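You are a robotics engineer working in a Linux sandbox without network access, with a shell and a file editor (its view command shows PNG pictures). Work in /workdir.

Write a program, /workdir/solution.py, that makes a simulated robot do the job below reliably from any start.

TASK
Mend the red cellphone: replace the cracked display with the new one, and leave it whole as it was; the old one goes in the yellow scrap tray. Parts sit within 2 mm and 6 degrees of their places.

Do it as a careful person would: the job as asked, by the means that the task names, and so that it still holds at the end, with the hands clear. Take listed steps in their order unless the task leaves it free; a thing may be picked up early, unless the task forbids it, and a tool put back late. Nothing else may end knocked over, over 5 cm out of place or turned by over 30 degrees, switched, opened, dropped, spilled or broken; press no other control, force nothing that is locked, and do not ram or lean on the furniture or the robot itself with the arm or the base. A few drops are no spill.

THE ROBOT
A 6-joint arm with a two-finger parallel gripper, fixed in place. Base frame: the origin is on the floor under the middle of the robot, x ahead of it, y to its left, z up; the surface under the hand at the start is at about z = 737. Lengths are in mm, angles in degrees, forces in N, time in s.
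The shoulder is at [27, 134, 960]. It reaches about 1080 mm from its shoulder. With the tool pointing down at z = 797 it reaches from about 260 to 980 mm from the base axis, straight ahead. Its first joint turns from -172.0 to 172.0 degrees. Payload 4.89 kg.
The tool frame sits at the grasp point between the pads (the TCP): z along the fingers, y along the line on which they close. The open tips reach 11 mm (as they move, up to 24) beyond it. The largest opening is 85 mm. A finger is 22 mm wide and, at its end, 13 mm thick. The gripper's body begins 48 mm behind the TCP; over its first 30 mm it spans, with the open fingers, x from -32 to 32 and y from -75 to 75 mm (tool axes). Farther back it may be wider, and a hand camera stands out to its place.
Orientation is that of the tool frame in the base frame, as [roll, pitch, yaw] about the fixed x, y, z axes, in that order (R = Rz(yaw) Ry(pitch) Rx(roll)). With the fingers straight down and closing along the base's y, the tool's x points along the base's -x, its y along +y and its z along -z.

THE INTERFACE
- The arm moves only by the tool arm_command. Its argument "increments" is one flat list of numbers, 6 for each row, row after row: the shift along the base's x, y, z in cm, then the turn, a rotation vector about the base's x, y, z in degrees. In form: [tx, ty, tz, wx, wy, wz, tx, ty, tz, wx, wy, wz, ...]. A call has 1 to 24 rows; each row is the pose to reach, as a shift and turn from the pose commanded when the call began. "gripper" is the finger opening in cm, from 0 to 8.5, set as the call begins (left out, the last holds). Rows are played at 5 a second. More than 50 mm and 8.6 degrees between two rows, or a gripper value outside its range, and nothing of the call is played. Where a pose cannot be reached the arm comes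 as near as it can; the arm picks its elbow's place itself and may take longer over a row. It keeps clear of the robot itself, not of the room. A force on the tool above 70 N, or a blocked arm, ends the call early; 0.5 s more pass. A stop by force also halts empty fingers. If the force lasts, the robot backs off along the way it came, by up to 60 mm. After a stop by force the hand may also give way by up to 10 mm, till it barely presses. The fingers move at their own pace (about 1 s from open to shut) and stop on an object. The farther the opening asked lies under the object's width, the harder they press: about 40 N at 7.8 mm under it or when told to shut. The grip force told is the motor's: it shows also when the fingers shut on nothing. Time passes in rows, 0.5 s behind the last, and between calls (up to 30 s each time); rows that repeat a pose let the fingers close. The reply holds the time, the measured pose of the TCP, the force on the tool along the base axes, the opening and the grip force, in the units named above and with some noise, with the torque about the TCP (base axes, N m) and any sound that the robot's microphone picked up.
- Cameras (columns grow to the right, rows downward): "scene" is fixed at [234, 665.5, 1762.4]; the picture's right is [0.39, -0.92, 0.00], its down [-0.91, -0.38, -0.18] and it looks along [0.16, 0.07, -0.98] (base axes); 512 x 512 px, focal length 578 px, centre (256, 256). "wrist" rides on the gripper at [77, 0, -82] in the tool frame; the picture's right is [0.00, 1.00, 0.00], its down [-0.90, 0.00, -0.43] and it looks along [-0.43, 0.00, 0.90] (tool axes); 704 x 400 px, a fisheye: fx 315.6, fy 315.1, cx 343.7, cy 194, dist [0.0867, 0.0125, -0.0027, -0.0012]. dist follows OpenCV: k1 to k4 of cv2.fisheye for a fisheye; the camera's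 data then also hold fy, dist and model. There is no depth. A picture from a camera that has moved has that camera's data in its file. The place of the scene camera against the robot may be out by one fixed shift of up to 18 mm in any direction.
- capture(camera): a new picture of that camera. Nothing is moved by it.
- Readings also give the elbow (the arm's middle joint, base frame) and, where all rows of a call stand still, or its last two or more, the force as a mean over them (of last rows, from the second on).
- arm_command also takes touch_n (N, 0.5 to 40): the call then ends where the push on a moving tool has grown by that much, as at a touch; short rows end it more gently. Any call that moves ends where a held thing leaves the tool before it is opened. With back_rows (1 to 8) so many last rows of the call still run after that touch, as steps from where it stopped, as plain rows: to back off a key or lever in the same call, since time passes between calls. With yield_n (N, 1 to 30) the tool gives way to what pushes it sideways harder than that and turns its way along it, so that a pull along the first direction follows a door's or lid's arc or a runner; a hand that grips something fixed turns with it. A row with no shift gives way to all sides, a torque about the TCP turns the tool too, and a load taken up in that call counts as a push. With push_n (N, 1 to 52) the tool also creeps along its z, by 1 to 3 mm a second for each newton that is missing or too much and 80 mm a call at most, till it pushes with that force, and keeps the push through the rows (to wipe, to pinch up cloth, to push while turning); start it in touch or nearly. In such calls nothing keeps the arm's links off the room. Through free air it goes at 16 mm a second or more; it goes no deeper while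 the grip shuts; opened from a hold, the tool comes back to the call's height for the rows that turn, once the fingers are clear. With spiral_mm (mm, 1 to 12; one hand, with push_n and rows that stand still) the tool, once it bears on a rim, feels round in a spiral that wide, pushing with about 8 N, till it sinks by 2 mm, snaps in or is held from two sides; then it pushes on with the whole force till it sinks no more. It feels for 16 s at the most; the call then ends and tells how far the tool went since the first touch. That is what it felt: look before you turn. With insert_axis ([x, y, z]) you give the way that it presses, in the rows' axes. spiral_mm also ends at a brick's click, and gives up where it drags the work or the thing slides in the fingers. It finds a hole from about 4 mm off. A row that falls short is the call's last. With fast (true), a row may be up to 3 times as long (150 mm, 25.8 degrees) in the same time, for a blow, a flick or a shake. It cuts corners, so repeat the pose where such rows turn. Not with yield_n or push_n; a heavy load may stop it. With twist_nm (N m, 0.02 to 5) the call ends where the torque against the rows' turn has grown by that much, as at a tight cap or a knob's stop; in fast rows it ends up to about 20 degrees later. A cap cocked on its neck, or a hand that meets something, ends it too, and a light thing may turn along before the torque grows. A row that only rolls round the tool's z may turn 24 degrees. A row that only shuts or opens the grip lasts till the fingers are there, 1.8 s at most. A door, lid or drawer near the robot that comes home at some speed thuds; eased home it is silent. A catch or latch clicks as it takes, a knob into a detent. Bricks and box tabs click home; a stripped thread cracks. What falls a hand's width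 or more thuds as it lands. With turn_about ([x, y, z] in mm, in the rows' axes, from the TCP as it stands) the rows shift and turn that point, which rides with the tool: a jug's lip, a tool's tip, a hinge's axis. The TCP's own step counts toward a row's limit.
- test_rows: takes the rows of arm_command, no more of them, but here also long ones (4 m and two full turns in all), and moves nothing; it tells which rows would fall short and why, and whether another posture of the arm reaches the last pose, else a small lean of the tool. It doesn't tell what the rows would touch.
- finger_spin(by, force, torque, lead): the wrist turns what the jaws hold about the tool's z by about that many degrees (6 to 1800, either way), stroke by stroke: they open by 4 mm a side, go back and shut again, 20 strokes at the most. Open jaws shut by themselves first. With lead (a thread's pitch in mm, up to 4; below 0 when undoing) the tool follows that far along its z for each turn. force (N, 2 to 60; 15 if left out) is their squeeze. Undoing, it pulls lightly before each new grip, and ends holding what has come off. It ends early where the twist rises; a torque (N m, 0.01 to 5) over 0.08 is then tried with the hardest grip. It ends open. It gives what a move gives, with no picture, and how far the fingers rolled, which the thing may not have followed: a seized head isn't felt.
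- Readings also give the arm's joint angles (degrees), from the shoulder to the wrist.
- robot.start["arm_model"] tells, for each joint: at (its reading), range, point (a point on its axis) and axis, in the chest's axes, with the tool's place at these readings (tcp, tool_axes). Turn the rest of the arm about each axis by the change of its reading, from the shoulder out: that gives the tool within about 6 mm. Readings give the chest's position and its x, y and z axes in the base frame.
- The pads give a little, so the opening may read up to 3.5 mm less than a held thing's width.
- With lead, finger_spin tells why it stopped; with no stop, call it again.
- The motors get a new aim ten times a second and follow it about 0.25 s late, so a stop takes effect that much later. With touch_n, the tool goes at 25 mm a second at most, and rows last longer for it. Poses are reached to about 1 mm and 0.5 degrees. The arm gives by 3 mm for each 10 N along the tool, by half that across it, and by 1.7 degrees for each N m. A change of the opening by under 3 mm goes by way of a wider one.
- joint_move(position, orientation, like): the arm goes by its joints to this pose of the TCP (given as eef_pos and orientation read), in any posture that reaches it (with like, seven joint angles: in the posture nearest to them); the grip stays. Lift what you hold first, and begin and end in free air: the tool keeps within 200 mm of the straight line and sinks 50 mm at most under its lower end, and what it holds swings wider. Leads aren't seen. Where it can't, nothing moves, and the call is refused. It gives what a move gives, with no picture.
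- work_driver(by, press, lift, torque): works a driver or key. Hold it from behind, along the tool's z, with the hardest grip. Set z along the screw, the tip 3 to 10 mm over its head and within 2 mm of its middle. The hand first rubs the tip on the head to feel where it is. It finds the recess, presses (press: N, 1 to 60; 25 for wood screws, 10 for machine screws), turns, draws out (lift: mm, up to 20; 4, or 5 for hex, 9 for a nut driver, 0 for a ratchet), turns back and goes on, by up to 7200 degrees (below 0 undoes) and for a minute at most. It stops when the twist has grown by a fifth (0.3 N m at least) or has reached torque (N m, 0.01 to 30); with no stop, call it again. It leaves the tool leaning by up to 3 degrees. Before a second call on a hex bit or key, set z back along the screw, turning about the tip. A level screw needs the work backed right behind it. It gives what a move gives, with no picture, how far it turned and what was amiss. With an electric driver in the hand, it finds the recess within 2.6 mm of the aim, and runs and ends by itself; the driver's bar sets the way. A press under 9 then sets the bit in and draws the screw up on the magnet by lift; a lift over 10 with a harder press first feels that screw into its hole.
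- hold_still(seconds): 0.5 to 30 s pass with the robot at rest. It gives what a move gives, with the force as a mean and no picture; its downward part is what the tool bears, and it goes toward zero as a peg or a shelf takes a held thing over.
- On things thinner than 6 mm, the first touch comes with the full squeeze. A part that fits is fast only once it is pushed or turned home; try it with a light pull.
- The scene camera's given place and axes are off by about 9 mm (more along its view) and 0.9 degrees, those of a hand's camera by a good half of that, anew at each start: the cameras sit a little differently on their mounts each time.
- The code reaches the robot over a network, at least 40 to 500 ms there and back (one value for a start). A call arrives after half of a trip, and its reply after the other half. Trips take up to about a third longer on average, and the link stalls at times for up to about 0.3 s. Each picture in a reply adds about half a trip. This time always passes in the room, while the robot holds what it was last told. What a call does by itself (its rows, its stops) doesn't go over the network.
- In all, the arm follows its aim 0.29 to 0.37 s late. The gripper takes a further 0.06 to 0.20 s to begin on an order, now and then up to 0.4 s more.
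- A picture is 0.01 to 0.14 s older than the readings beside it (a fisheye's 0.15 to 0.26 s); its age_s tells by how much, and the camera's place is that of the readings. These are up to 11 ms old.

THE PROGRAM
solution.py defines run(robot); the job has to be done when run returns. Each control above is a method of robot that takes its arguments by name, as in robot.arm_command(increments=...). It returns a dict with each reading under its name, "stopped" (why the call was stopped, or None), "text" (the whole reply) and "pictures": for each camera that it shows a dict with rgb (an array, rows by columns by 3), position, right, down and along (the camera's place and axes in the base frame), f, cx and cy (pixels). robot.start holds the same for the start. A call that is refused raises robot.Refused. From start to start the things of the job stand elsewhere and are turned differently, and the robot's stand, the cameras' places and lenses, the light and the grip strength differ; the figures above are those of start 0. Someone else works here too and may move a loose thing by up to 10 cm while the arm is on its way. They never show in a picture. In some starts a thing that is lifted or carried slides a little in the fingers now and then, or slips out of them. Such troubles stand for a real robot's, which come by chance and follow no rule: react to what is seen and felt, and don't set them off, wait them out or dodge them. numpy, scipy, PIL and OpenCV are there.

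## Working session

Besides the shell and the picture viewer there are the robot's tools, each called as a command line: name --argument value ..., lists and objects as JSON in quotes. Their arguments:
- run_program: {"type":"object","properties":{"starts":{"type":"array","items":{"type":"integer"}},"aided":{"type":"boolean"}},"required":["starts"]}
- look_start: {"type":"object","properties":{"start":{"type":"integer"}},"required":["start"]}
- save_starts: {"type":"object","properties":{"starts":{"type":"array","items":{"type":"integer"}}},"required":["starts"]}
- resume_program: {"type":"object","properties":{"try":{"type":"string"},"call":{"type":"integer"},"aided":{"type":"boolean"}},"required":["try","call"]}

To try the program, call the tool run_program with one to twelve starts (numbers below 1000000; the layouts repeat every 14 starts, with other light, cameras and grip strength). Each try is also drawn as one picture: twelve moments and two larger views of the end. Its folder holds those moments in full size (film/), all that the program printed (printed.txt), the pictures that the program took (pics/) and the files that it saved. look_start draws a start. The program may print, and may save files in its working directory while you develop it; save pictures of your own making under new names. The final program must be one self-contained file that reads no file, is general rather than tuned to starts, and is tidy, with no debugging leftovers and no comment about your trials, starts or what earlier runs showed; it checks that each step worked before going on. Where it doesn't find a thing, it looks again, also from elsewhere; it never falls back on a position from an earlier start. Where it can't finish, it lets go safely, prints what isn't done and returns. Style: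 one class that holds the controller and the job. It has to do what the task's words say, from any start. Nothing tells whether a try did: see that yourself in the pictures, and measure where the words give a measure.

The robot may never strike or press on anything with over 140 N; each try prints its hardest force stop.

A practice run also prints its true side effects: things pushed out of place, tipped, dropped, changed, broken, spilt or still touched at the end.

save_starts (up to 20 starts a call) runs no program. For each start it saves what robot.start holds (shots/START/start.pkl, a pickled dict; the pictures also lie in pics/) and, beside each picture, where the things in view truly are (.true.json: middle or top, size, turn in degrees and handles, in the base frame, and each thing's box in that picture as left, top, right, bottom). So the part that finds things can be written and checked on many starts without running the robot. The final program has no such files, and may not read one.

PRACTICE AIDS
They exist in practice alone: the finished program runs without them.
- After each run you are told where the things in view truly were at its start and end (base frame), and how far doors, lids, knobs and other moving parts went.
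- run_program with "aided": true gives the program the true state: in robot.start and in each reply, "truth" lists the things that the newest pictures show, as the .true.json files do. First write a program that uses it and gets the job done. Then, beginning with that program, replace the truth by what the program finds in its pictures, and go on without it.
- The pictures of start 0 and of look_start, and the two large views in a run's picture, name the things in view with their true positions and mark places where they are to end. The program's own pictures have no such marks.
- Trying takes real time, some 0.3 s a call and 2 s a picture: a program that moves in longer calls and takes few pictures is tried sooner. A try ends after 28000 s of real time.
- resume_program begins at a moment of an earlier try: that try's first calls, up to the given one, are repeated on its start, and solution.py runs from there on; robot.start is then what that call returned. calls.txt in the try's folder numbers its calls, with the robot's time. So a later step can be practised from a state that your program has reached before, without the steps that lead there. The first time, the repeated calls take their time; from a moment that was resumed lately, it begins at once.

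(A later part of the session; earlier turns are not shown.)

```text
truly, at the end (base frame, mm): keypad middle [324.0, 700.0, 762.0], turned -90.0 degrees; new display middle [312.0, 811.0, 745.0], turned -117.0 degrees; cellphone body middle [350.0, 700.0, 756.0], turned -90.0 degrees; display bezel middle [249.0, 600.0, 739.0], turned -90.0 degrees; red front shell middle [465.0, 770.0, 740.0], turned -90.0 degrees; cracked display middle [491.0, 622.0, 742.0], turned -90.0 degrees; scrap top [492.0, 622.0, 741.0], turned -89.0 degrees; yellow scrap tray middle [492.0, 622.0, 749.0], turned -89.0 degrees; leaflet middle [744.0, 631.0, 868.0], turned -98.0 degrees; pink cloth middle [534.0, 363.0, 752.0]
117.0 14 [737.0, 752.0]
     cd_hand0 display bezel [249.0, 600.0, 739.0] -90.0 0 [737.0, 741.0]
     cd_hand0 red front shell [465.0, 770.0, 740.0] -90.0 0 [737.0, 743.0]
     cd_hand0 cracked display [374.0, 700.0, 775.0] -90.0 0 [774.0, 777.0]
go t 80.6 p [512.0, 623.0, 808.3] o [180.0, 0.4, 179.7] F [-0.7, 0.9, 0.1] T [-0.01, -0.01, 0.01] open 35.2 19.4 stop   [0.08, -0.41, 0.09]
     tray new display [312.0, 811.0, 745.0] -117.0 14 [737.0, 752.0]
     tray red front shell [465.0, 770.0, 740.0] -90.0 0 [737.0, 743.0]
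     tray cracked display [512.0, 623.0, 787.0] -90.0 0 [785.0, 788.0]
go t 82.1 p [491.5, 622.1, 794.3] o [179.9, 0.3, 179.7] F [-0.2, -1.2, -0.4] T [-0.01, 0.04, -0.02] open 35.2 19.9 stop   
go t 83.5 p [491.8, 621.5, 769.6] o [179.9, 0.3, 179.7] F [1.5, 0.4, 0.3] T [-0.02, 0.0, -0.02] open 35.2 19.5 stop   
go t 85.4 p [491.6, 622.1, 764.1] o [-180.0, 0.3, 179.7] F [-0.6, 0.0, 0.9] T [-0.01, 0.03, 0.0] open 35.2 20.0 stop stopped in row 6: the force on the tool changed by as much a  
grip t 86.7 p [492.5, 622.3, 763.9] o [-180.0, 0.3, 179.7] F [0.4, -0.2, -0.2] T [-0.02, 0.02, 0.0] open 41.8 0.0 stop   [-0.03, -0.14, 0.04]
go t 87.8 p [491.0, 623.1, 807.8] o [179.9, 0.4, 179.7] F [-0.2, -0.8, 1.4] T [0.0, 0.02, 0.01] open 41.8 0.0 stop   
go t 89.2 p [517.0, 621.7, 820.5] o [-180.0, -0.2, -179.8] F [-1.0, -0.2, -0.3] T [0.0, -0.03, 0.02] open 41.8 0.0 stop   [0.12, 0.12, 0.03]
     cd_tray new display [312.0, 811.0, 745.0] -117.0 14 [737.0, 752.0]
     cd_tray red front shell [465.0, 770.0, 740.0] -90.0 0 [737.0, 743.0]
     cd_tray cracked display [491.0, 622.0, 742.0] -90.0 0 [741.0, 744.0]
go t 91.3 p [399.0, 700.5, 809.4] o [-180.0, -0.2, -179.8] F [0.9, 0.5, -0.6] T [-0.01, 0.0, -0.01] open 41.8 0.1 stop   [-0.71, 0.71, -0.13]
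     empty new display [312.0, 811.0, 745.0] -117.0 14 [737.0, 752.0]
     empty display bezel [249.0, 600.0, 739.0] -90.0 0 [737.0, 741.0]
     empty red front shell [465.0, 770.0, 740.0] -90.0 0 [737.0, 743.0]
     empty cracked display [491.0, 622.0, 742.0] -90.0 0 [741.0, 744.0]
go t 93.7 p [400.0, 699.5, 979.6] o [179.9, -0.1, -179.8] F [0.7, -0.3, 0.3] T [0.04, 0.01, -0.01] open 84.8 0.0 stop   [-0.17, -0.33, 0.47]
     survey2 new display [312.0, 811.0, 745.0] -117.0 14 [737.0, 752.0]
     survey2 display bezel [249.0, 600.0, 739.0] -90.0 0 [737.0, 741.0]
     survey2 red front shell [465.0, 770.0, 740.0] -90.0 0 [737.0, 743.0]
     survey2 cracked display [491.0, 622.0, 742.0] -90.0 0 [741.0, 744.0]

start 12: the program ran to its end; ended at 89 s after 73 calls; force stops 0; side effects: none; picture: runs/013_start12/film.png
truly, at the start (base frame, mm): keypad middle [323.0, 700.0, 762.0], turned -90.0 degrees; new display middle [317.0, 826.0, 746.0], turned -115.0 degrees; cellphone body middle [350.0, 700.0, 756.0], turned -90.0 degrees; red front shell middle [350.0, 700.0, 762.0], turned -90.0 degrees; cracked display middle [375.0, 700.0, 761.0], turned -90.0 degrees; scrap top [489.0, 622.0, 741.0], turned -82.0 degrees; orange cloth middle [349.0, 309.0, 749.0]; yellow scrap tray middle [489.0, 622.0, 749.0], turned -82.0 degrees
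truly, at the end (base frame, mm): keypad middle [323.0, 700.0, 762.0], turned -90.0 degrees; new display middle [317.0, 826.0, 746.0], turned -115.0 degrees; cellphone body middle [350.0, 700.0, 756.0], turned -90.0 degrees; display bezel middle [249.0, 600.0, 739.0], turned -90.0 degrees; red front shell middle [465.0, 770.0, 740.0], turned -90.0 degrees; cracked display middle [490.0, 621.0, 742.0], turned -90.0 degrees; scrap top [489.0, 622.0, 741.0], turned -82.0 degrees; yellow scrap tray middle [489.0, 622.0, 749.0], turned -82.0 degrees; leaflet middle [742.0, 665.0, 868.0], turned -95.0 degrees; pink cloth middle [534.0, 363.0, 752.0]
0 0 [744.0, 747.0]
     cd_hand0 display bezel [249.0, 600.0, 739.0] -90.0 0 [737.0, 741.0]
     cd_hand0 red front shell [465.0, 770.0, 740.0] -90.0 0 [737.0, 743.0]
     cd_hand0 cracked display [375.0, 700.0, 775.0] -90.0 0 [773.0, 776.0]
go t 76.3 p [508.1, 621.4, 811.8] o [179.9, -0.2, -180.0] F [-0.1, 0.3, -0.4] T [0.02, -0.01, 0.03] open 34.8 24.1 stop   [0.12, -0.3, -0.15]
     tray new display [317.0, 826.0, 746.0] -115.0 0 [744.0, 747.0]
     tray red front shell [465.0, 770.0, 740.0] -90.0 0 [737.0, 743.0]
     tray cracked display [509.0, 622.0, 790.0] -90.0 0 [789.0, 792.0]
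go t 77.7 p [488.2, 622.0, 795.5] o [179.9, -0.2, -180.0] F [-0.4, -0.1, -0.4] T [-0.02, 0.01, -0.03] open 34.8 23.8 stop   
go t 79.0 p [488.5, 621.6, 770.8] o [179.8, -0.2, -180.0] F [-0.2, -0.1, -0.3] T [0.05, 0.03, 0.02] open 34.8 23.4 stop   
go t 80.8 p [488.9, 621.3, 764.1] o [179.9, -0.2, -180.0] F [-0.7, -0.1, -0.5] T [0.03, -0.01, -0.01] open 34.8 23.5 stop stopped in row 7: the force on the tool changed by as much a  
grip t 82.3 p [488.9, 621.3, 764.1] o [179.9, -0.2, -180.0] F [0.0, 0.5, 0.1] T [0.02, -0.03, 0.02] open 41.8 0.1 stop   [0.05, -0.08, -0.01]
go t 83.4 p [489.3, 620.8, 809.2] o [179.9, -0.2, -180.0] F [0.5, 0.0, 0.8] T [-0.01, 0.0, 0.0] open 41.8 0.0 stop   
go t 84.7 p [515.8, 621.0, 820.5] o [180.0, 0.2, -180.0] F [-0.5, 1.0, -0.1] T [0.01, 0.0, -0.01] open 41.8 0.0 stop   [0.22, -0.09, 0.2]
     cd_tray new display [317.0, 826.0, 746.0] -115.0 0 [744.0, 747.0]
     cd_tray red front shell [465.0, 770.0, 740.0] -90.0 0 [737.0, 743.0]
     cd_tray cracked display [490.0, 621.0, 742.0] -90.0 0 [741.0, 744.0]
go t 86.7 p [399.4, 699.9, 810.9] o [180.0, 0.2, -180.0] F [0.4, -0.7, 0.0] T [-0.01, -0.01, 0.02] open 41.8 0.0 stop   [-0.61, 0.29, -0.4]
     empty new display [317.0, 826.0, 746.0] -115.0 0 [744.0, 747.0]
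     empty display bezel [249.0, 600.0, 739.0] -90.0 0 [737.0, 741.0]
     empty red front shell [465.0, 770.0, 740.0] -90.0 0 [737.0, 743.0]
     empty cracked display [490.0, 621.0, 742.0] -90.0 0 [741.0, 744.0]
go t 88.9 p [400.7, 700.6, 980.6] o [179.9, 0.3, -180.0] F [-0.1, 0.0, -0.9] T [0.06, -0.01, -0.01] open 85.0 0.0 stop   [-0.18, -0.26, 0.67]
     survey2 new display [317.0, 826.0, 746.0] -115.0 0 [744.0, 747.0]
     survey2 display bezel [249.0, 600.0, 739.0] -90.0 0 [737.0, 741.0]
     survey2 red front shell [465.0, 770.0, 740.0] -90.0 0 [737.0, 743.0]
     survey2 cracked display [490.0, 621.0, 742.0] -90.0 0 [741.0, 744.0]

start 13: the program ran to its end; ended at 99 s after 72 calls; force stops 0; side effects: none; picture: runs/013_start13/film.png
truly, at the start (base frame, mm): keypad middle [323.0, 700.0, 762.0], turned -90.0 degrees; new display middle [287.0, 826.0, 744.0], turned -60.0 degrees; cellphone body middle [350.0, 700.0, 756.0], turned -90.0 degrees; red front shell middle [350.0, 700.0, 762.0], turned -90.0 degrees; cracked display middle [375.0, 700.0, 761.0], turned -90.0 degrees; scrap top [492.0, 664.0, 741.0], turned -101.0 degrees; orange cloth middle [349.0, 309.0, 749.0]; pink cloth middle [534.0, 363.0, 752.0]; yellow neck ring middle [552.0, 193.0, 740.0], turned -90.0 degrees; mist pump middle [555.0, 115.0, 749.0], turned 174.0 degrees; yellow scrap tray middle [492.0, 664.0, 749.0], turned -101.0 degrees
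truly, at the end (base frame, mm): keypad middle [324.0, 700.0, 762.0], turned -90.0 degrees; new display middle [287.0, 826.0, 744.0], turned -60.0 degrees; cellphone body middle [350.0, 700.0, 756.0], turned -90.0 degrees; display bezel middle [250.0, 600.0, 739.0], turned -90.0 degrees; red front shell middle [465.0, 770.0, 740.0], turned -90.0 degrees; cracked display middle [491.0, 661.0, 742.0], turned -90.0 degrees; scrap top [492.0, 661.0, 741.0], turned -100.0 degrees; yellow scrap tray middle [492.0, 661.0, 749.0], turned -100.0 degrees; leaflet middle [719.0, 752.0, 868.0], turned -90.0 degrees; pink cloth middle [534.0, 363.0, 752.0]
826.0, 744.0] -60.0 11 [737.0, 751.0]
     cd_hand0 display bezel [250.0, 600.0, 739.0] -90.0 0 [737.0, 741.0]
     cd_hand0 red front shell [465.0, 770.0, 740.0] -90.0 0 [737.0, 743.0]
     cd_hand0 cracked display [375.0, 700.0, 775.0] -90.0 0 [773.0, 776.0]
go t 82.5 p [511.4, 661.0, 810.3] o [180.0, 0.0, -179.7] F [0.4, -0.2, -0.9] T [0.02, -0.02, 0.02] open 34.9 13.9 stop   [0.15, 0.16, -0.4]
     tray new display [287.0, 826.0, 744.0] -60.0 11 [737.0, 751.0]
     tray red front shell [465.0, 770.0, 740.0] -90.0 0 [737.0, 743.0]
     tray cracked display [511.0, 661.0, 789.0] -90.0 0 [787.0, 791.0]
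go t 84.2 p [491.7, 661.4, 795.4] o [180.0, 0.0, -179.7] F [0.4, 0.6, 0.4] T [0.02, 0.0, -0.04] open 34.9 14.2 stop   
go t 85.6 p [491.5, 661.1, 770.7] o [180.0, 0.0, -179.7] F [-0.1, 0.7, 0.3] T [0.03, -0.03, -0.02] open 34.9 14.2 stop   
go t 87.6 p [491.8, 661.2, 764.0] o [180.0, 0.0, -179.7] F [0.5, 0.4, 0.8] T [0.0, -0.04, -0.01] open 34.9 13.7 stop stopped in row 7: the force on the tool changed by as much a  
grip t 89.2 p [491.7, 661.3, 764.0] o [180.0, 0.0, -179.7] F [-0.4, 0.6, 0.4] T [-0.03, 0.0, 0.01] open 42.4 0.2 stop   [-0.03, -0.09, -0.2]
go t 90.4 p [491.7, 660.5, 808.7] o [180.0, 0.0, -179.7] F [0.2, -0.4, 0.2] T [0.02, -0.01, -0.02] open 42.4 0.1 stop   
go t 92.7 p [517.6, 660.2, 821.0] o [180.0, 0.0, 179.8] F [0.2, 0.3, 0.1] T [0.0, 0.0, -0.01] open 42.4 0.0 stop   [0.21, -0.09, -0.01]
     cd_tray new display [287.0, 826.0, 744.0] -60.0 11 [737.0, 751.0]
     cd_tray red front shell [465.0, 770.0, 740.0] -90.0 0 [737.0, 743.0]
     cd_tray cracked display [491.0, 661.0, 742.0] -90.0 0 [741.0, 744.0]
go t 95.8 p [400.0, 700.2, 812.0] o [180.0, 0.0, 179.8] F [-0.1, -0.6, -0.1] T [0.02, 0.02, 0.01] open 42.4 0.1 stop   [-0.35, 0.06, 0.2]
     empty new display [287.0, 826.0, 744.0] -60.0 11 [737.0, 751.0]
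     empty display bezel [250.0, 600.0, 739.0] -90.0 0 [737.0, 741.0]
     empty red front shell [465.0, 770.0, 740.0] -90.0 0 [737.0, 743.0]
     empty cracked display [491.0, 661.0, 742.0] -90.0 0 [741.0, 744.0]
go t 98.3 p [400.6, 699.4, 980.4] o [-179.9, 0.0, 179.8] F [1.0, -0.2, -1.0] T [0.01, 0.02, 0.0] open 85.2 0.0 stop   [-0.25, -0.35, 0.46]
     survey2 new display [287.0, 826.0, 744.0] -60.0 11 [737.0, 751.0]
     survey2 display bezel [250.0, 600.0, 739.0] -90.0 0 [737.0, 741.0]
     survey2 red front shell [465.0, 770.0, 740.0] -90.0 0 [737.0, 743.0]
     survey2 cracked display [491.0, 661.0, 742.0] -90.0 0 [741.0, 744.0]
```

```bash
cd /workdir; ls; ls runs | tail -30; cat dev/base.py; cat dev/mont.py
```

```text
dev
pics
runs
shots
solution.py
start0
002_start0
003_start0
004_start0
005_start0
006_start0
007_start0
008_start0
009_start0
010_start0
011_start0
012_start0
013_start0
013_start1
013_start11
013_start12
013_start13
013_start2
013_start3
013_start4
013_start5
013_start6
013_start7
013_start8
import numpy as np, cv2, pickle, time
from scipy.spatial.transform import Rotation as Rot
DOWN = np.diag([-1.0, 1.0, -1.0])
def Rz(a): return Rot.from_euler('z', a, degrees=True).as_matrix()
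def Ry(a): return Rot.from_euler('y', a, degrees=True).as_matrix()
def Rx(a): return Rot.from_euler('x', a, degrees=True).as_matrix()
class B:
    def __init__(s, robot):
        s.r = robot; s.last = robot.start; s.n = 0; s.log=[]
        s.p = np.array(s.last['eef_pos'], float)
        s.R = Rot.from_euler('xyz', s.last['orientation'], degrees=True).as_matrix()
    def meas(s):
        return np.array(s.last['eef_pos'], float), Rot.from_euler('xyz', s.last['orientation'], degrees=True).as_matrix()
    def show(s, tag=''):
        l = s.last
        print(tag, 't', l['clock'], 'p', l['eef_pos'], 'o', l['orientation'], 'F', l['force'], 'T', l['torque'], 'open', l['opening'], l['finger_force'], 'stop', (l['stopped'] or '')[:60], l.get('heard',''), l.get('mean force',''))
    def go(s, p, R=None, step=40, hold=0, tag='go', **kw):
        p = np.array(p, float); R = s.R if R is None else R
        d = p - s.p; w = Rot.from_matrix(R @ s.R.T).as_rotvec(degrees=True)
        n = int(max(1, np.ceil(np.linalg.norm(d) / step), np.ceil(np.linalg.norm(w) / 7)))
        if n + hold > 24:
            s.go(s.p + d / 2, Rot.from_rotvec(w / 2, degrees=True).as_matrix() @ s.R, step, tag=tag, **kw)
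            if s.last['stopped']: return s.last
            return s.go(p, R, step, hold, tag=tag, **kw)
        rows = [np.r_[d / 10, w] * min(1, (i + 1) / n) for i in range(n + hold)]
        s.last = s.r.arm_command(increments=[float(v) for v in np.ravel(rows)], **kw)
        if s.last['stopped']: s.p, s.R = s.meas()
        else: s.p, s.R = p, R
        s.show(tag)
        return s.last
    def grip(s, mm, rows=1):
        s.last = s.r.arm_command(increments=[0.0] * 6 * rows, gripper=mm / 10); s.show('grip')
    def snap(s, name, cam='wrist'):
        r = s.r.capture(camera=cam)
        pickle.dump(r, open(f'{name}.pkl', 'wb'))
        return r
    def fine(s, p, R=None, tol=0.3, tries=8):
        p = np.array(p, float); R = s.R if R is None else R
        s.go(p, R, hold=1)
        for i in range(tries):
            e = p - s.meas()[0]
            if np.abs(e).max() < tol: break
            s.go(s.p + 0.7 * e, hold=1, tag='  fine')
    def truth(s, *names):
        r = s.r.capture(camera='wrist')
        for t in r['truth']['things'] if isinstance(r['truth'], dict) else r['truth']:
            if any(n in t['name'] for n in names or ('display','shell','keypad')): print('    ', t['name'], t['centre'], t['yaw'], t['tilt'], t['foot_top_z'])
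        return r
def reach(o): return float(np.interp(o, [0,20,35.5,38.6,42.6,48.4,56.4,70.2,85.1], [23.7,24.2,23.1,22.65,22.15,21.3,19.8,16.2,10.8]))
def put(b,home,name,N=8):
    home=np.array(home,float)
    b.fine(home+[0,0,5],tol=0.6,tries=3)
    b.go([*b.p[:2],b.p[2]-9],step=0.7,touch_n=2)
    for i in range(10):
        e=b.meas()[0]-home; F=b.last.get('mean force') or b.last['force']
        print('    e',e.round(1))
        if e[2]<1.0: break
        b.go(b.p+[*(-0.6*e[:2]),-0.3*(2.5-F[2])],hold=3)
    for i in range(N):
        F=b.last.get('mean force') or b.last['force']
        b.go(b.p+[0,0,-1],step=0.5,hold=3); print('    e',(b.meas()[0]-home).round(1))
        if 'heard' in b.last: break
    b.truth(name)
import sys,glob
from PIL import Image, ImageDraw
def mont(fs,out,cols=3,crop=None,sc=1):
    ims=[Image.open(f).convert('RGB') for f in fs]
    if crop: ims=[i.crop(crop) for i in ims]
    ims=[i.resize((int(i.width*sc),int(i.height*sc)),Image.BICUBIC) for i in ims]
    w,h=ims[0].size; W=Image.new('RGB',(w*cols,h*((len(ims)+cols-1)//cols)))
    for k,i in enumerate(ims):
        ImageDraw.Draw(i).text((3,3),fs[k].split('/')[-1] if len(set(f.split('/')[1] for f in fs))==1 else fs[k],fill=(255,255,0)); W.paste(i,((k%cols)*w,(k//cols)*h))
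    W.save(out)
if __name__=='__main__':
    fs=sorted(glob.glob(sys.argv[1])); cols=int(sys.argv[2]); crop=eval(sys.argv[3]) if len(sys.argv)>3 else None; sc=float(sys.argv[4]) if len(sys.argv)>4 else 1
    if len(sys.argv)>5: fs=eval('fs'+sys.argv[5])
    mont(fs,'/tmp/a.png',cols,crop,sc)
```

```bash
cd /workdir; cat solution.py | sed -n '/^def run/,$p' | head -200; ls runs/013_start0; cat runs/013_start0/printed.txt | cut -c1-260 | head -80
```

```text
def run(robot):
    b = B(robot)
    T={t['name']:t for t in (robot.start['truth']['things'] if isinstance(robot.start['truth'],dict) else robot.start['truth'])}
    def snap(n):
        r=b.snap(n)
        for t in (r['truth']['things'] if isinstance(r['truth'],dict) else r['truth']):
            T[t['name']]=t
            if any(k in t['name'] for k in('display','shell')): print('    ',n, t['name'], t['centre'], t['yaw'], t['tilt'], t['foot_top_z'])
    def look(c,R,h,ahead,name,side=0):
        b.go(np.array(c)+R@[-ahead,side,-h],R,hold=2); snap(name)
    b.go([400,700,980], DOWN, hold=2); snap('survey')
    ph=[350,700,765]
    look(ph,DOWN,70,20,'ph0')
    look(ph,Rz(60)@DOWN,60,25,'ph1')
    look(ph,Rz(-60)@DOWN,60,25,'ph2')
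    look(ph,Ry(22)@DOWN,60,25,'ph3')
    look(ph,Rx(22)@DOWN,60,25,'ph4')
    c=T['new display']['centre']
    look(c,DOWN,70,30,'nd0',35)
    look(c,DOWN,55,15,'nd1',-35)
    b.go([350,700,810], DOWN, hold=1, gripper=5.6)
    b.fine([350,700,759.8+reach(48)],tol=0.6)
    b.grip(42,3); snap('sh_grip')
    b.go(b.p+[0,0,22],step=4,hold=2); snap('sh_hand0')
    b.go([465,770,795],step=20,hold=2); snap('sh_hand1')
    b.go([465,770,765],step=20,hold=1)
    b.go([465,770,750],step=1.5,touch_n=2)
    b.grip(56,2)
    look([465,770,740],DOWN,70,20,'sh_mat')
    look([375,700,762],DOWN,50,25,'bz_in')
    b.go([375,700,795], DOWN, hold=1, gripper=4.3)
    b.fine([375,700,786],tol=0.7,tries=4)
    b.go([*b.p[:2],775],step=1,touch_n=2)
    b.grip(34,3)
    b.go(b.p+[0,0,15],step=3,hold=2); snap('bz_hand0')
    spot=[250,600] if T['scrap']['top'][0]>390 else [470,660]
    b.go([*spot,795],step=20,hold=2); snap('bz_hand1')
    b.go([*spot,766],step=20,hold=2); snap('bz_hand2')
    b.go([*spot,750],step=1.5,touch_n=2)
    b.grip(48,2)
    b.go(b.p+[0,0,30])
    look([*spot,740],DOWN,55,25,'bz_mat0')
    look([*spot,740],DOWN,55,15,'bz_mat1',35)
    look([375,700,762],DOWN,50,25,'cd_in')
    b.go([375,700,795], DOWN, hold=1, gripper=4.1)
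    b.fine([375,700,786],tol=0.7,tries=4)
    b.go([*b.p[:2],775],step=1,touch_n=2)
    b.grip(30,3)
    b.go(b.p+[0,0,15],step=3,hold=2); snap('cd_hand0')
    t=T['scrap']['top']
    b.go([t[0]+20,t[1],810],step=20,hold=2); snap('tray')
    t=T['scrap']['top']
    b.go([t[0],t[1],795],step=20,hold=1)
    b.go([t[0],t[1],770],step=20,hold=1)
    b.go([t[0],t[1],755],step=1.5,touch_n=2)
    b.grip(42,2)
    b.go(b.p+[0,0,45])
    look(t,DOWN,80,25,'cd_tray')
    look([375,700,762],DOWN,50,25,'empty')
    b.go([400,700,980], DOWN, hold=2,gripper=8.5); snap('survey2')
bz_hand0.pkl
bz_hand1.pkl
bz_hand2.pkl
bz_in.pkl
bz_mat0.pkl
bz_mat1.pkl
calls.txt
cd_hand0.pkl
cd_in.pkl
cd_tray.pkl
empty.pkl
film
film.png
nd0.pkl
nd1.pkl
ph0.pkl
ph1.pkl
ph2.pkl
ph3.pkl
ph4.pkl
pics
printed.txt
sh_grip.pkl
sh_hand0.pkl
sh_hand1.pkl
sh_mat.pkl
solution.py
survey.pkl
survey2.pkl
tray.pkl
go t 3.8 p [398.0, 702.0, 982.1] o [180.0, 0.0, -180.0] F [0.2, 0.3, 0.5] T [-0.01, 0.04, 0.0] open 85.1 0.1 stop   [-0.07, 0.6, 0.08]
     survey new display [278.0, 832.0, 743.0] -77.0 9 [737.0, 749.0]
     survey red front shell [350.0, 700.0, 762.0] -90.0 0 [759.0, 765.0]
     survey cracked display [375.0, 700.0, 761.0] -90.0 0 [759.0, 762.0]
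go t 5.8 p [368.0, 699.7, 834.6] o [180.0, 0.0, -180.0] F [-0.8, 0.1, 0.4] T [0.03, -0.04, -0.01] open 85.1 0.0 stop   [-0.06, 0.3, -0.22]
     ph0 new display [278.0, 832.0, 743.0] -77.0 9 [737.0, 749.0]
     ph0 display bezel [375.0, 700.0, 761.0] -90.0 0 [759.0, 763.0]
     ph0 red front shell [350.0, 700.0, 762.0] -90.0 0 [759.0, 765.0]
     ph0 cracked display [375.0, 700.0, 761.0] -90.0 0 [759.0, 762.0]
go t 8.8 p [362.9, 721.2, 824.5] o [180.0, -0.1, -120.2] F [0.5, 0.4, 0.1] T [0.03, 0.03, 0.0] open 85.1 0.1 stop   [-0.03, -0.13, 0.0]
     ph1 new display [278.0, 832.0, 743.0] -77.0 9 [737.0, 749.0]
     ph1 display bezel [375.0, 700.0, 761.0] -90.0 0 [759.0, 763.0]
     ph1 red front shell [350.0, 700.0, 762.0] -90.0 0 [759.0, 765.0]
     ph1 cracked display [375.0, 700.0, 761.0] -90.0 0 [759.0, 762.0]
go t 13.6 p [363.3, 678.3, 825.1] o [179.9, -0.1, 120.1] F [-0.3, 0.5, 0.6] T [0.0, -0.04, 0.0] open 85.1 0.1 stop   [0.18, 0.17, -0.14]
     ph2 new display [278.0, 832.0, 743.0] -77.0 9 [737.0, 749.0]
     ph2 display bezel [375.0, 700.0, 761.0] -90.0 0 [759.0, 763.0]
     ph2 red front shell [350.0, 700.0, 762.0] -90.0 0 [759.0, 765.0]
     ph2 cracked display [375.0, 700.0, 761.0] -90.0 0 [759.0, 762.0]
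go t 16.8 p [394.2, 700.3, 811.1] o [180.0, -21.9, 179.9] F [-0.7, 0.0, 0.6] T [0.02, 0.0, 0.01] open 85.1 0.0 stop   [0.1, -0.16, 0.16]
     ph3 new display [278.0, 832.0, 743.0] -77.0 9 [737.0, 749.0]
     ph3 display bezel [375.0, 700.0, 761.0] -90.0 0 [759.0, 763.0]
     ph3 red front shell [350.0, 700.0, 762.0] -90.0 0 [759.0, 765.0]
     ph3 cracked display [375.0, 700.0, 761.0] -90.0 0 [759.0, 762.0]
go t 19.0 p [375.8, 678.6, 820.6] o [158.1, 0.0, -179.9] F [0.6, 0.5, -1.3] T [0.02, -0.01, 0.0] open 85.1 0.1 stop   [0.41, -0.11, 0.45]
     ph4 new display [278.0, 832.0, 743.0] -77.0 9 [737.0, 749.0]
     ph4 display bezel [375.0, 700.0, 761.0] -90.0 0 [759.0, 763.0]
     ph4 red front shell [350.0, 700.0, 762.0] -90.0 0 [759.0, 765.0]
     ph4 cracked display [375.0, 700.0, 761.0] -90.0 0 [759.0, 762.0]
go t 21.4 p [307.8, 867.2, 815.8] o [179.9, -0.2, -180.0] F [-0.3, 0.5, -0.3] T [0.03, 0.01, -0.01] open 85.1 0.0 stop   [-0.35, -0.02, 0.61]
     nd0 new display [278.0, 832.0, 743.0] -77.0 9 [737.0, 749.0]
     nd0 display bezel [375.0, 700.0, 761.0] -90.0 0 [759.0, 763.0]
     nd0 red front shell [350.0, 700.0, 762.0] -90.0 0 [759.0, 765.0]
     nd0 cracked display [375.0, 700.0, 761.0] -90.0 0 [759.0, 762.0]
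go t 22.9 p [291.8, 798.3, 800.4] o [180.0, 0.0, -180.0] F [-0.2, 1.1, -0.3] T [-0.01, 0.01, 0.02] open 85.1 0.2 stop   [-0.13, -0.77, -0.72]
     nd1 new display [278.0, 832.0, 743.0] -77.0 9 [737.0, 749.0]
     nd1 red front shell [350.0, 700.0, 762.0] -90.0 0 [759.0, 765.0]
     nd1 cracked display [375.0, 700.0, 761.0] -90.0 0 [759.0, 762.0]
go t 24.6 p [347.9, 697.6, 812.3] o [180.0, 0.0, -180.0] F [0.5, -0.1, 0.3] T [0.01, 0.03, -0.01] open 56.4 0.2 stop   
go t 25.6 p [350.3, 698.7, 780.4] o [-179.9, 0.0, -180.0] F [0.7, -0.5, -0.2] T [0.0, -0.02, -0.01] open 56.4 0.1 stop   
  fine t 26.8 p [349.8, 699.6, 781.7] o [-179.9, 0.0, -180.0] F [-0.3, 0.0, -0.3] T [0.02, -0.01, 0.01] open 56.4 0.0 stop   
grip t 29.1 p [349.8, 699.9, 781.8] o [180.0, 0.0, -179.9] F [-0.4, -0.1, -0.6] T [0.0, 0.01, -0.02] open 48.0 23.0 stop   [0.15, 0.36, 0.17]
     sh_grip new display [278.0, 832.0, 743.0] -77.0 9 [737.0, 749.0]
     sh_grip display bezel [375.0, 700.0, 761.0] -90.0 0 [759.0, 763.0]
     sh_grip red front shell [350.0, 700.0, 762.0] -90.0 0 [759.0, 765.0]
     sh_grip cracked display [375.0, 700.0, 761.0] -90.0 0 [759.0, 762.0]
go t 31.5 p [349.8, 699.9, 804.0] o [180.0, 0.0, -180.0] F [0.3, 0.7, -0.5] T [0.0, 0.03, 0.02] open 48.0 23.5 stop  pop [-0.06, -0.18, -0.02]
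     sh_hand0 new display [278.0, 832.0, 743.0] -77.0 9 [737.0, 749.0]
     sh_hand0 display bezel [375.0, 700.0, 761.0] -90.0 0 [759.0, 763.0]
     sh_hand0 red front shell [350.0, 700.0, 784.0] -90.0 0 [781.0, 787.0]
     sh_hand0 cracked display [375.0, 700.0, 761.0] -90.0 0 [759.0, 762.0]
go t 34.1 p [465.1, 769.6, 794.5] o [180.0, 0.1, -180.0] F [0.3, -0.9, -0.3] T [-0.04, -0.01, -0.02] open 48.0 23.6 stop   [0.1, 0.29, 0.0]
     sh_hand1 new display [278.0, 832.0, 743.0] -77.0 9 [737.0, 749.0]
     sh_hand1 display bezel [375.0, 700.0, 761.0] -90.0 0 [759.0, 763.0]
     sh_hand1 red front shell [465.0, 770.0, 775.0] -90.0 0 [772.0, 777.0]
     sh_hand1 cracked display [375.0, 700.0, 761.0] -90.0 0 [759.0, 762.0]
go t 35.5 p [465.0, 767.8, 765.8] o [180.0, 0.1, -180.0] F [0.5, 0.0, 0.1] T [0.01, 0.03, -0.01] open 48.0 23.7 stop   
go t 37.2 p [465.1, 769.8, 759.7] o [180.0, 0.0, -180.0] F [-0.8, -0.6, 0.4] T [0.03, 0.03, -0.02] open 48.0 23.4 stop stopped in row 6: the force on the tool changed by as much a  
grip t 38.7 p [465.1, 769.8, 759.7] o [180.0, 0.0, -180.0] F [0.2, -0.1, -0.7] T [0.03, 0.02, 0.02] open 56.3 0.2 stop   [0.07, -0.05, -0.24]
go t 40.2 p [484.6, 769.4, 810.0] o [180.0, 0.0, -180.0] F [-0.4, 0.3, -0.9] T [-0.02, 0.0, 0.0] open 56.3 0.0 stop   [-0.22, -0.07, -0.03]
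     sh_mat new display [278.0, 832.0, 743.0] -77.0 9 [737.0, 749.0]
     sh_mat display bezel [375.0, 700.0, 761.0] -90.0 0 [759.0, 763.0]
     sh_mat red front shell [465.0, 770.0, 740.0] -90.0 0 [737.0, 743.0]
     sh_mat cracked display [375.0, 700.0, 761.0] -90.0 0 [759.0, 762.0]
go t 42.0 p [398.7, 696.6, 812.5] o [180.0, 0.0, -180.0] F [-0.1, 0.4, 0.6] T [-0.01, 0.03, 0.0] open 56.3 0.1 stop   [-0.31, -0.3, -0.2]
     bz_in new display [278.0, 832.0, 743.0] -77.0 9 [737.0, 749.0]
     bz_in display bezel [375.0, 700.0, 761.0] -90.0 0 [759.0, 763.0]
     bz_in red front shell [465.0, 770.0, 740.0] -90.0 0 [737.0, 743.0]
     bz_in cracked display [375.0, 700.0, 761.0] -90.0 0 [759.0, 762.0]
go t 43.2 p [375.1, 697.2, 796.0] o [180.0, 0.0, -180.0] F [-0.3, -0.3, -0.2] T [-0.03, -0.06, -0.04] open 43.4 0.0 stop   
go t 44.3 p [374.9, 699.1, 787.7] o [180.0, 0.0, -180.0] F [0.2, 0.2, 0.4] T [0.0, -0.02, 0.02] open 43.4 0.1 stop   
  fine t 45.4 p [374.4, 700.0, 785.4] o [180.0, 0.0, -180.0] F [0.1, -0.4, -0.5] T [0.0, 0.03, 0.01] open 43.4 0.0 stop   
go t 47.3 p [374.1, 700.9, 780.7] o [180.0, 0.0, -180.0] F [0.5, 0.2, -0.5] T [0.01, 0.01, -0.01] open 43.4 0.0 stop stopped in row 7: the force on the tool changed by as much a  
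grip t 49.0 p [374.9, 700.9, 781.7] o [180.0, 0.0, -179.9] F [-0.4, -0.1, 2.7] T [0.04, 0.05, -0.01] open 38.3 18.9 stop  pop [-0.2, -0.72, 1.91]
go t 51.1 p [375.2, 700.9, 795.2] o [180.0, 0.0, -179.9] F [-0.7, -0.1, 0.3] T [-0.06, -0.02, 0.01] open 38.3 18.8 stop   [0.1, 0.29, -0.34]
     bz_hand0 new display [278.0, 832.0, 743.0] -77.0 9 [737.0, 749.0]
     bz_hand0 display bezel [376.0, 701.0, 774.0] -90.0 0 [772.0, 776.0]
     bz_hand0 red front shell [465.0, 770.0, 740.0] -90.0 0 [737.0, 743.0]
     bz_hand0 cracked display [375.0, 700.0, 761.0] -90.0 0 [759.0, 762.0]
go t 53.9 p [249.5, 599.9, 794.4] o [180.0, 0.0, -180.0] F [1.2, 0.1, -1.0] T [0.0, 0.02, 0.0] open 38.3 19.3 stop   [-0.05, -0.1, 0.07]
```

```bash
cd /workdir; cat > dev/ds.py <<'EOF'
import pickle, numpy as np, cv2, glob
STARTS=[0,1,2,3,4,5,6,7,8,11,12,13]
def load(s,n,run='013'):
    return pickle.load(open(f'/workdir/runs/{run}_start{s}/{n}.pkl','rb'))
def pic(s,n,run='013'): return load(s,n,run)['pictures']['wrist']
def truth(s,n,run='013'):
    t=load(s,n,run)['truth']; t=t['things'] if isinstance(t,dict) else t
    return {x['name']:x for x in t}
def mont(ims,cols,out='/tmp/a.png',labels=None):
    h=max(i.shape[0] for i in ims); w=max(i.shape[1] for i in ims)
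    W=np.zeros((h*((len(ims)+cols-1)//cols),w*cols,3),np.uint8)
    for k,i in enumerate(ims):
        i=np.ascontiguousarray(i)
        if i.ndim==2: i=np.dstack([i]*3)
        i=np.clip(i,0,255).astype(np.uint8).copy()
        if labels: cv2.putText(i,str(labels[k]),(3,14),0,0.45,(255,255,0),1)
        W[(k//cols)*h:(k//cols)*h+i.shape[0],(k%cols)*w:(k%cols)*w+i.shape[1]]=i
    cv2.imwrite(out,W[...,::-1])
EOF
python -c "
import sys; sys.path.insert(0,'dev')
from ds import *
p=pic(0,'ph0'); print({k:v for k,v in p.items() if k!='rgb'})
for k,v in truth(0,'survey').items(): print(v)
ns=['survey','ph0','ph1','ph3','nd0','nd1']
mont([pic(0,n)['rgb'] for n in ns],2,labels=ns)
ns=['sh_grip','sh_hand1','sh_mat','bz_in','bz_hand0','bz_hand1','bz_mat0','cd_in']
mont([pic(0,n)['rgb'] for n in ns],2,'/tmp/b.png',labels=ns)
"
```

```text
{'position': array([291.5, 699.6, 916.5]), 'right': array([-1.4e-03,  1.0e+00,  3.0e-04]), 'down': array([0.9023, 0.0011, 0.4312]), 'along': array([ 4.312e-01,  8.000e-04, -9.023e-01]), 'f': 315.6, 'cx': 343.7, 'cy': 194.0, 'fy': 315.1, 'dist': array([ 0.0867,  0.0125, -0.0027, -0.0012]), 'model': 'fisheye', 'age_s': 0.234}
{'name': 'keypad', 'centre': [323.0, 700.0, 762.0], 'size': [39.0, 51.0, 6.0], 'yaw': -90.0, 'tilt': 0, 'foot_top_z': [759.0, 765.0]}
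{'name': 'new display', 'centre': [278.0, 832.0, 743.0], 'size': [35.0, 46.0, 3.0], 'yaw': -77.0, 'tilt': 9, 'foot_top_z': [737.0, 749.0]}
{'name': 'red front shell', 'centre': [350.0, 700.0, 762.0], 'size': [48.0, 112.0, 6.0], 'yaw': -90.0, 'tilt': 0, 'foot_top_z': [759.0, 765.0]}
{'name': 'cracked display', 'centre': [375.0, 700.0, 761.0], 'size': [35.0, 46.0, 3.0], 'yaw': -90.0, 'tilt': 0, 'foot_top_z': [759.0, 762.0]}
{'name': 'scrap', 'top': [452.0, 572.0, 741.0], 'size': [114.0, 89.0], 'yaw': -85.0}
{'name': 'yellow scrap tray', 'centre': [452.0, 572.0, 749.0], 'size': [120.0, 95.0, 24.0], 'yaw': -85.0, 'tilt': 0, 'foot_top_z': [737.0, 761.0]}
{'name': 'leaflet', 'centre': [765.0, 693.0, 868.0], 'size': [420.0, 193.0, 265.0], 'yaw': -91.0, 'tilt': 0, 'foot_top_z': [735.0, 1000.0]}
{'name': 'pink cloth', 'centre': [534.0, 363.0, 752.0], 'corners': [[445.0, 420.0, 741.0], [450.0, 285.0, 753.0], [574.0, 297.0, 752.0], [602.0, 426.0, 743.0]], 'top_z': 794.0}
```

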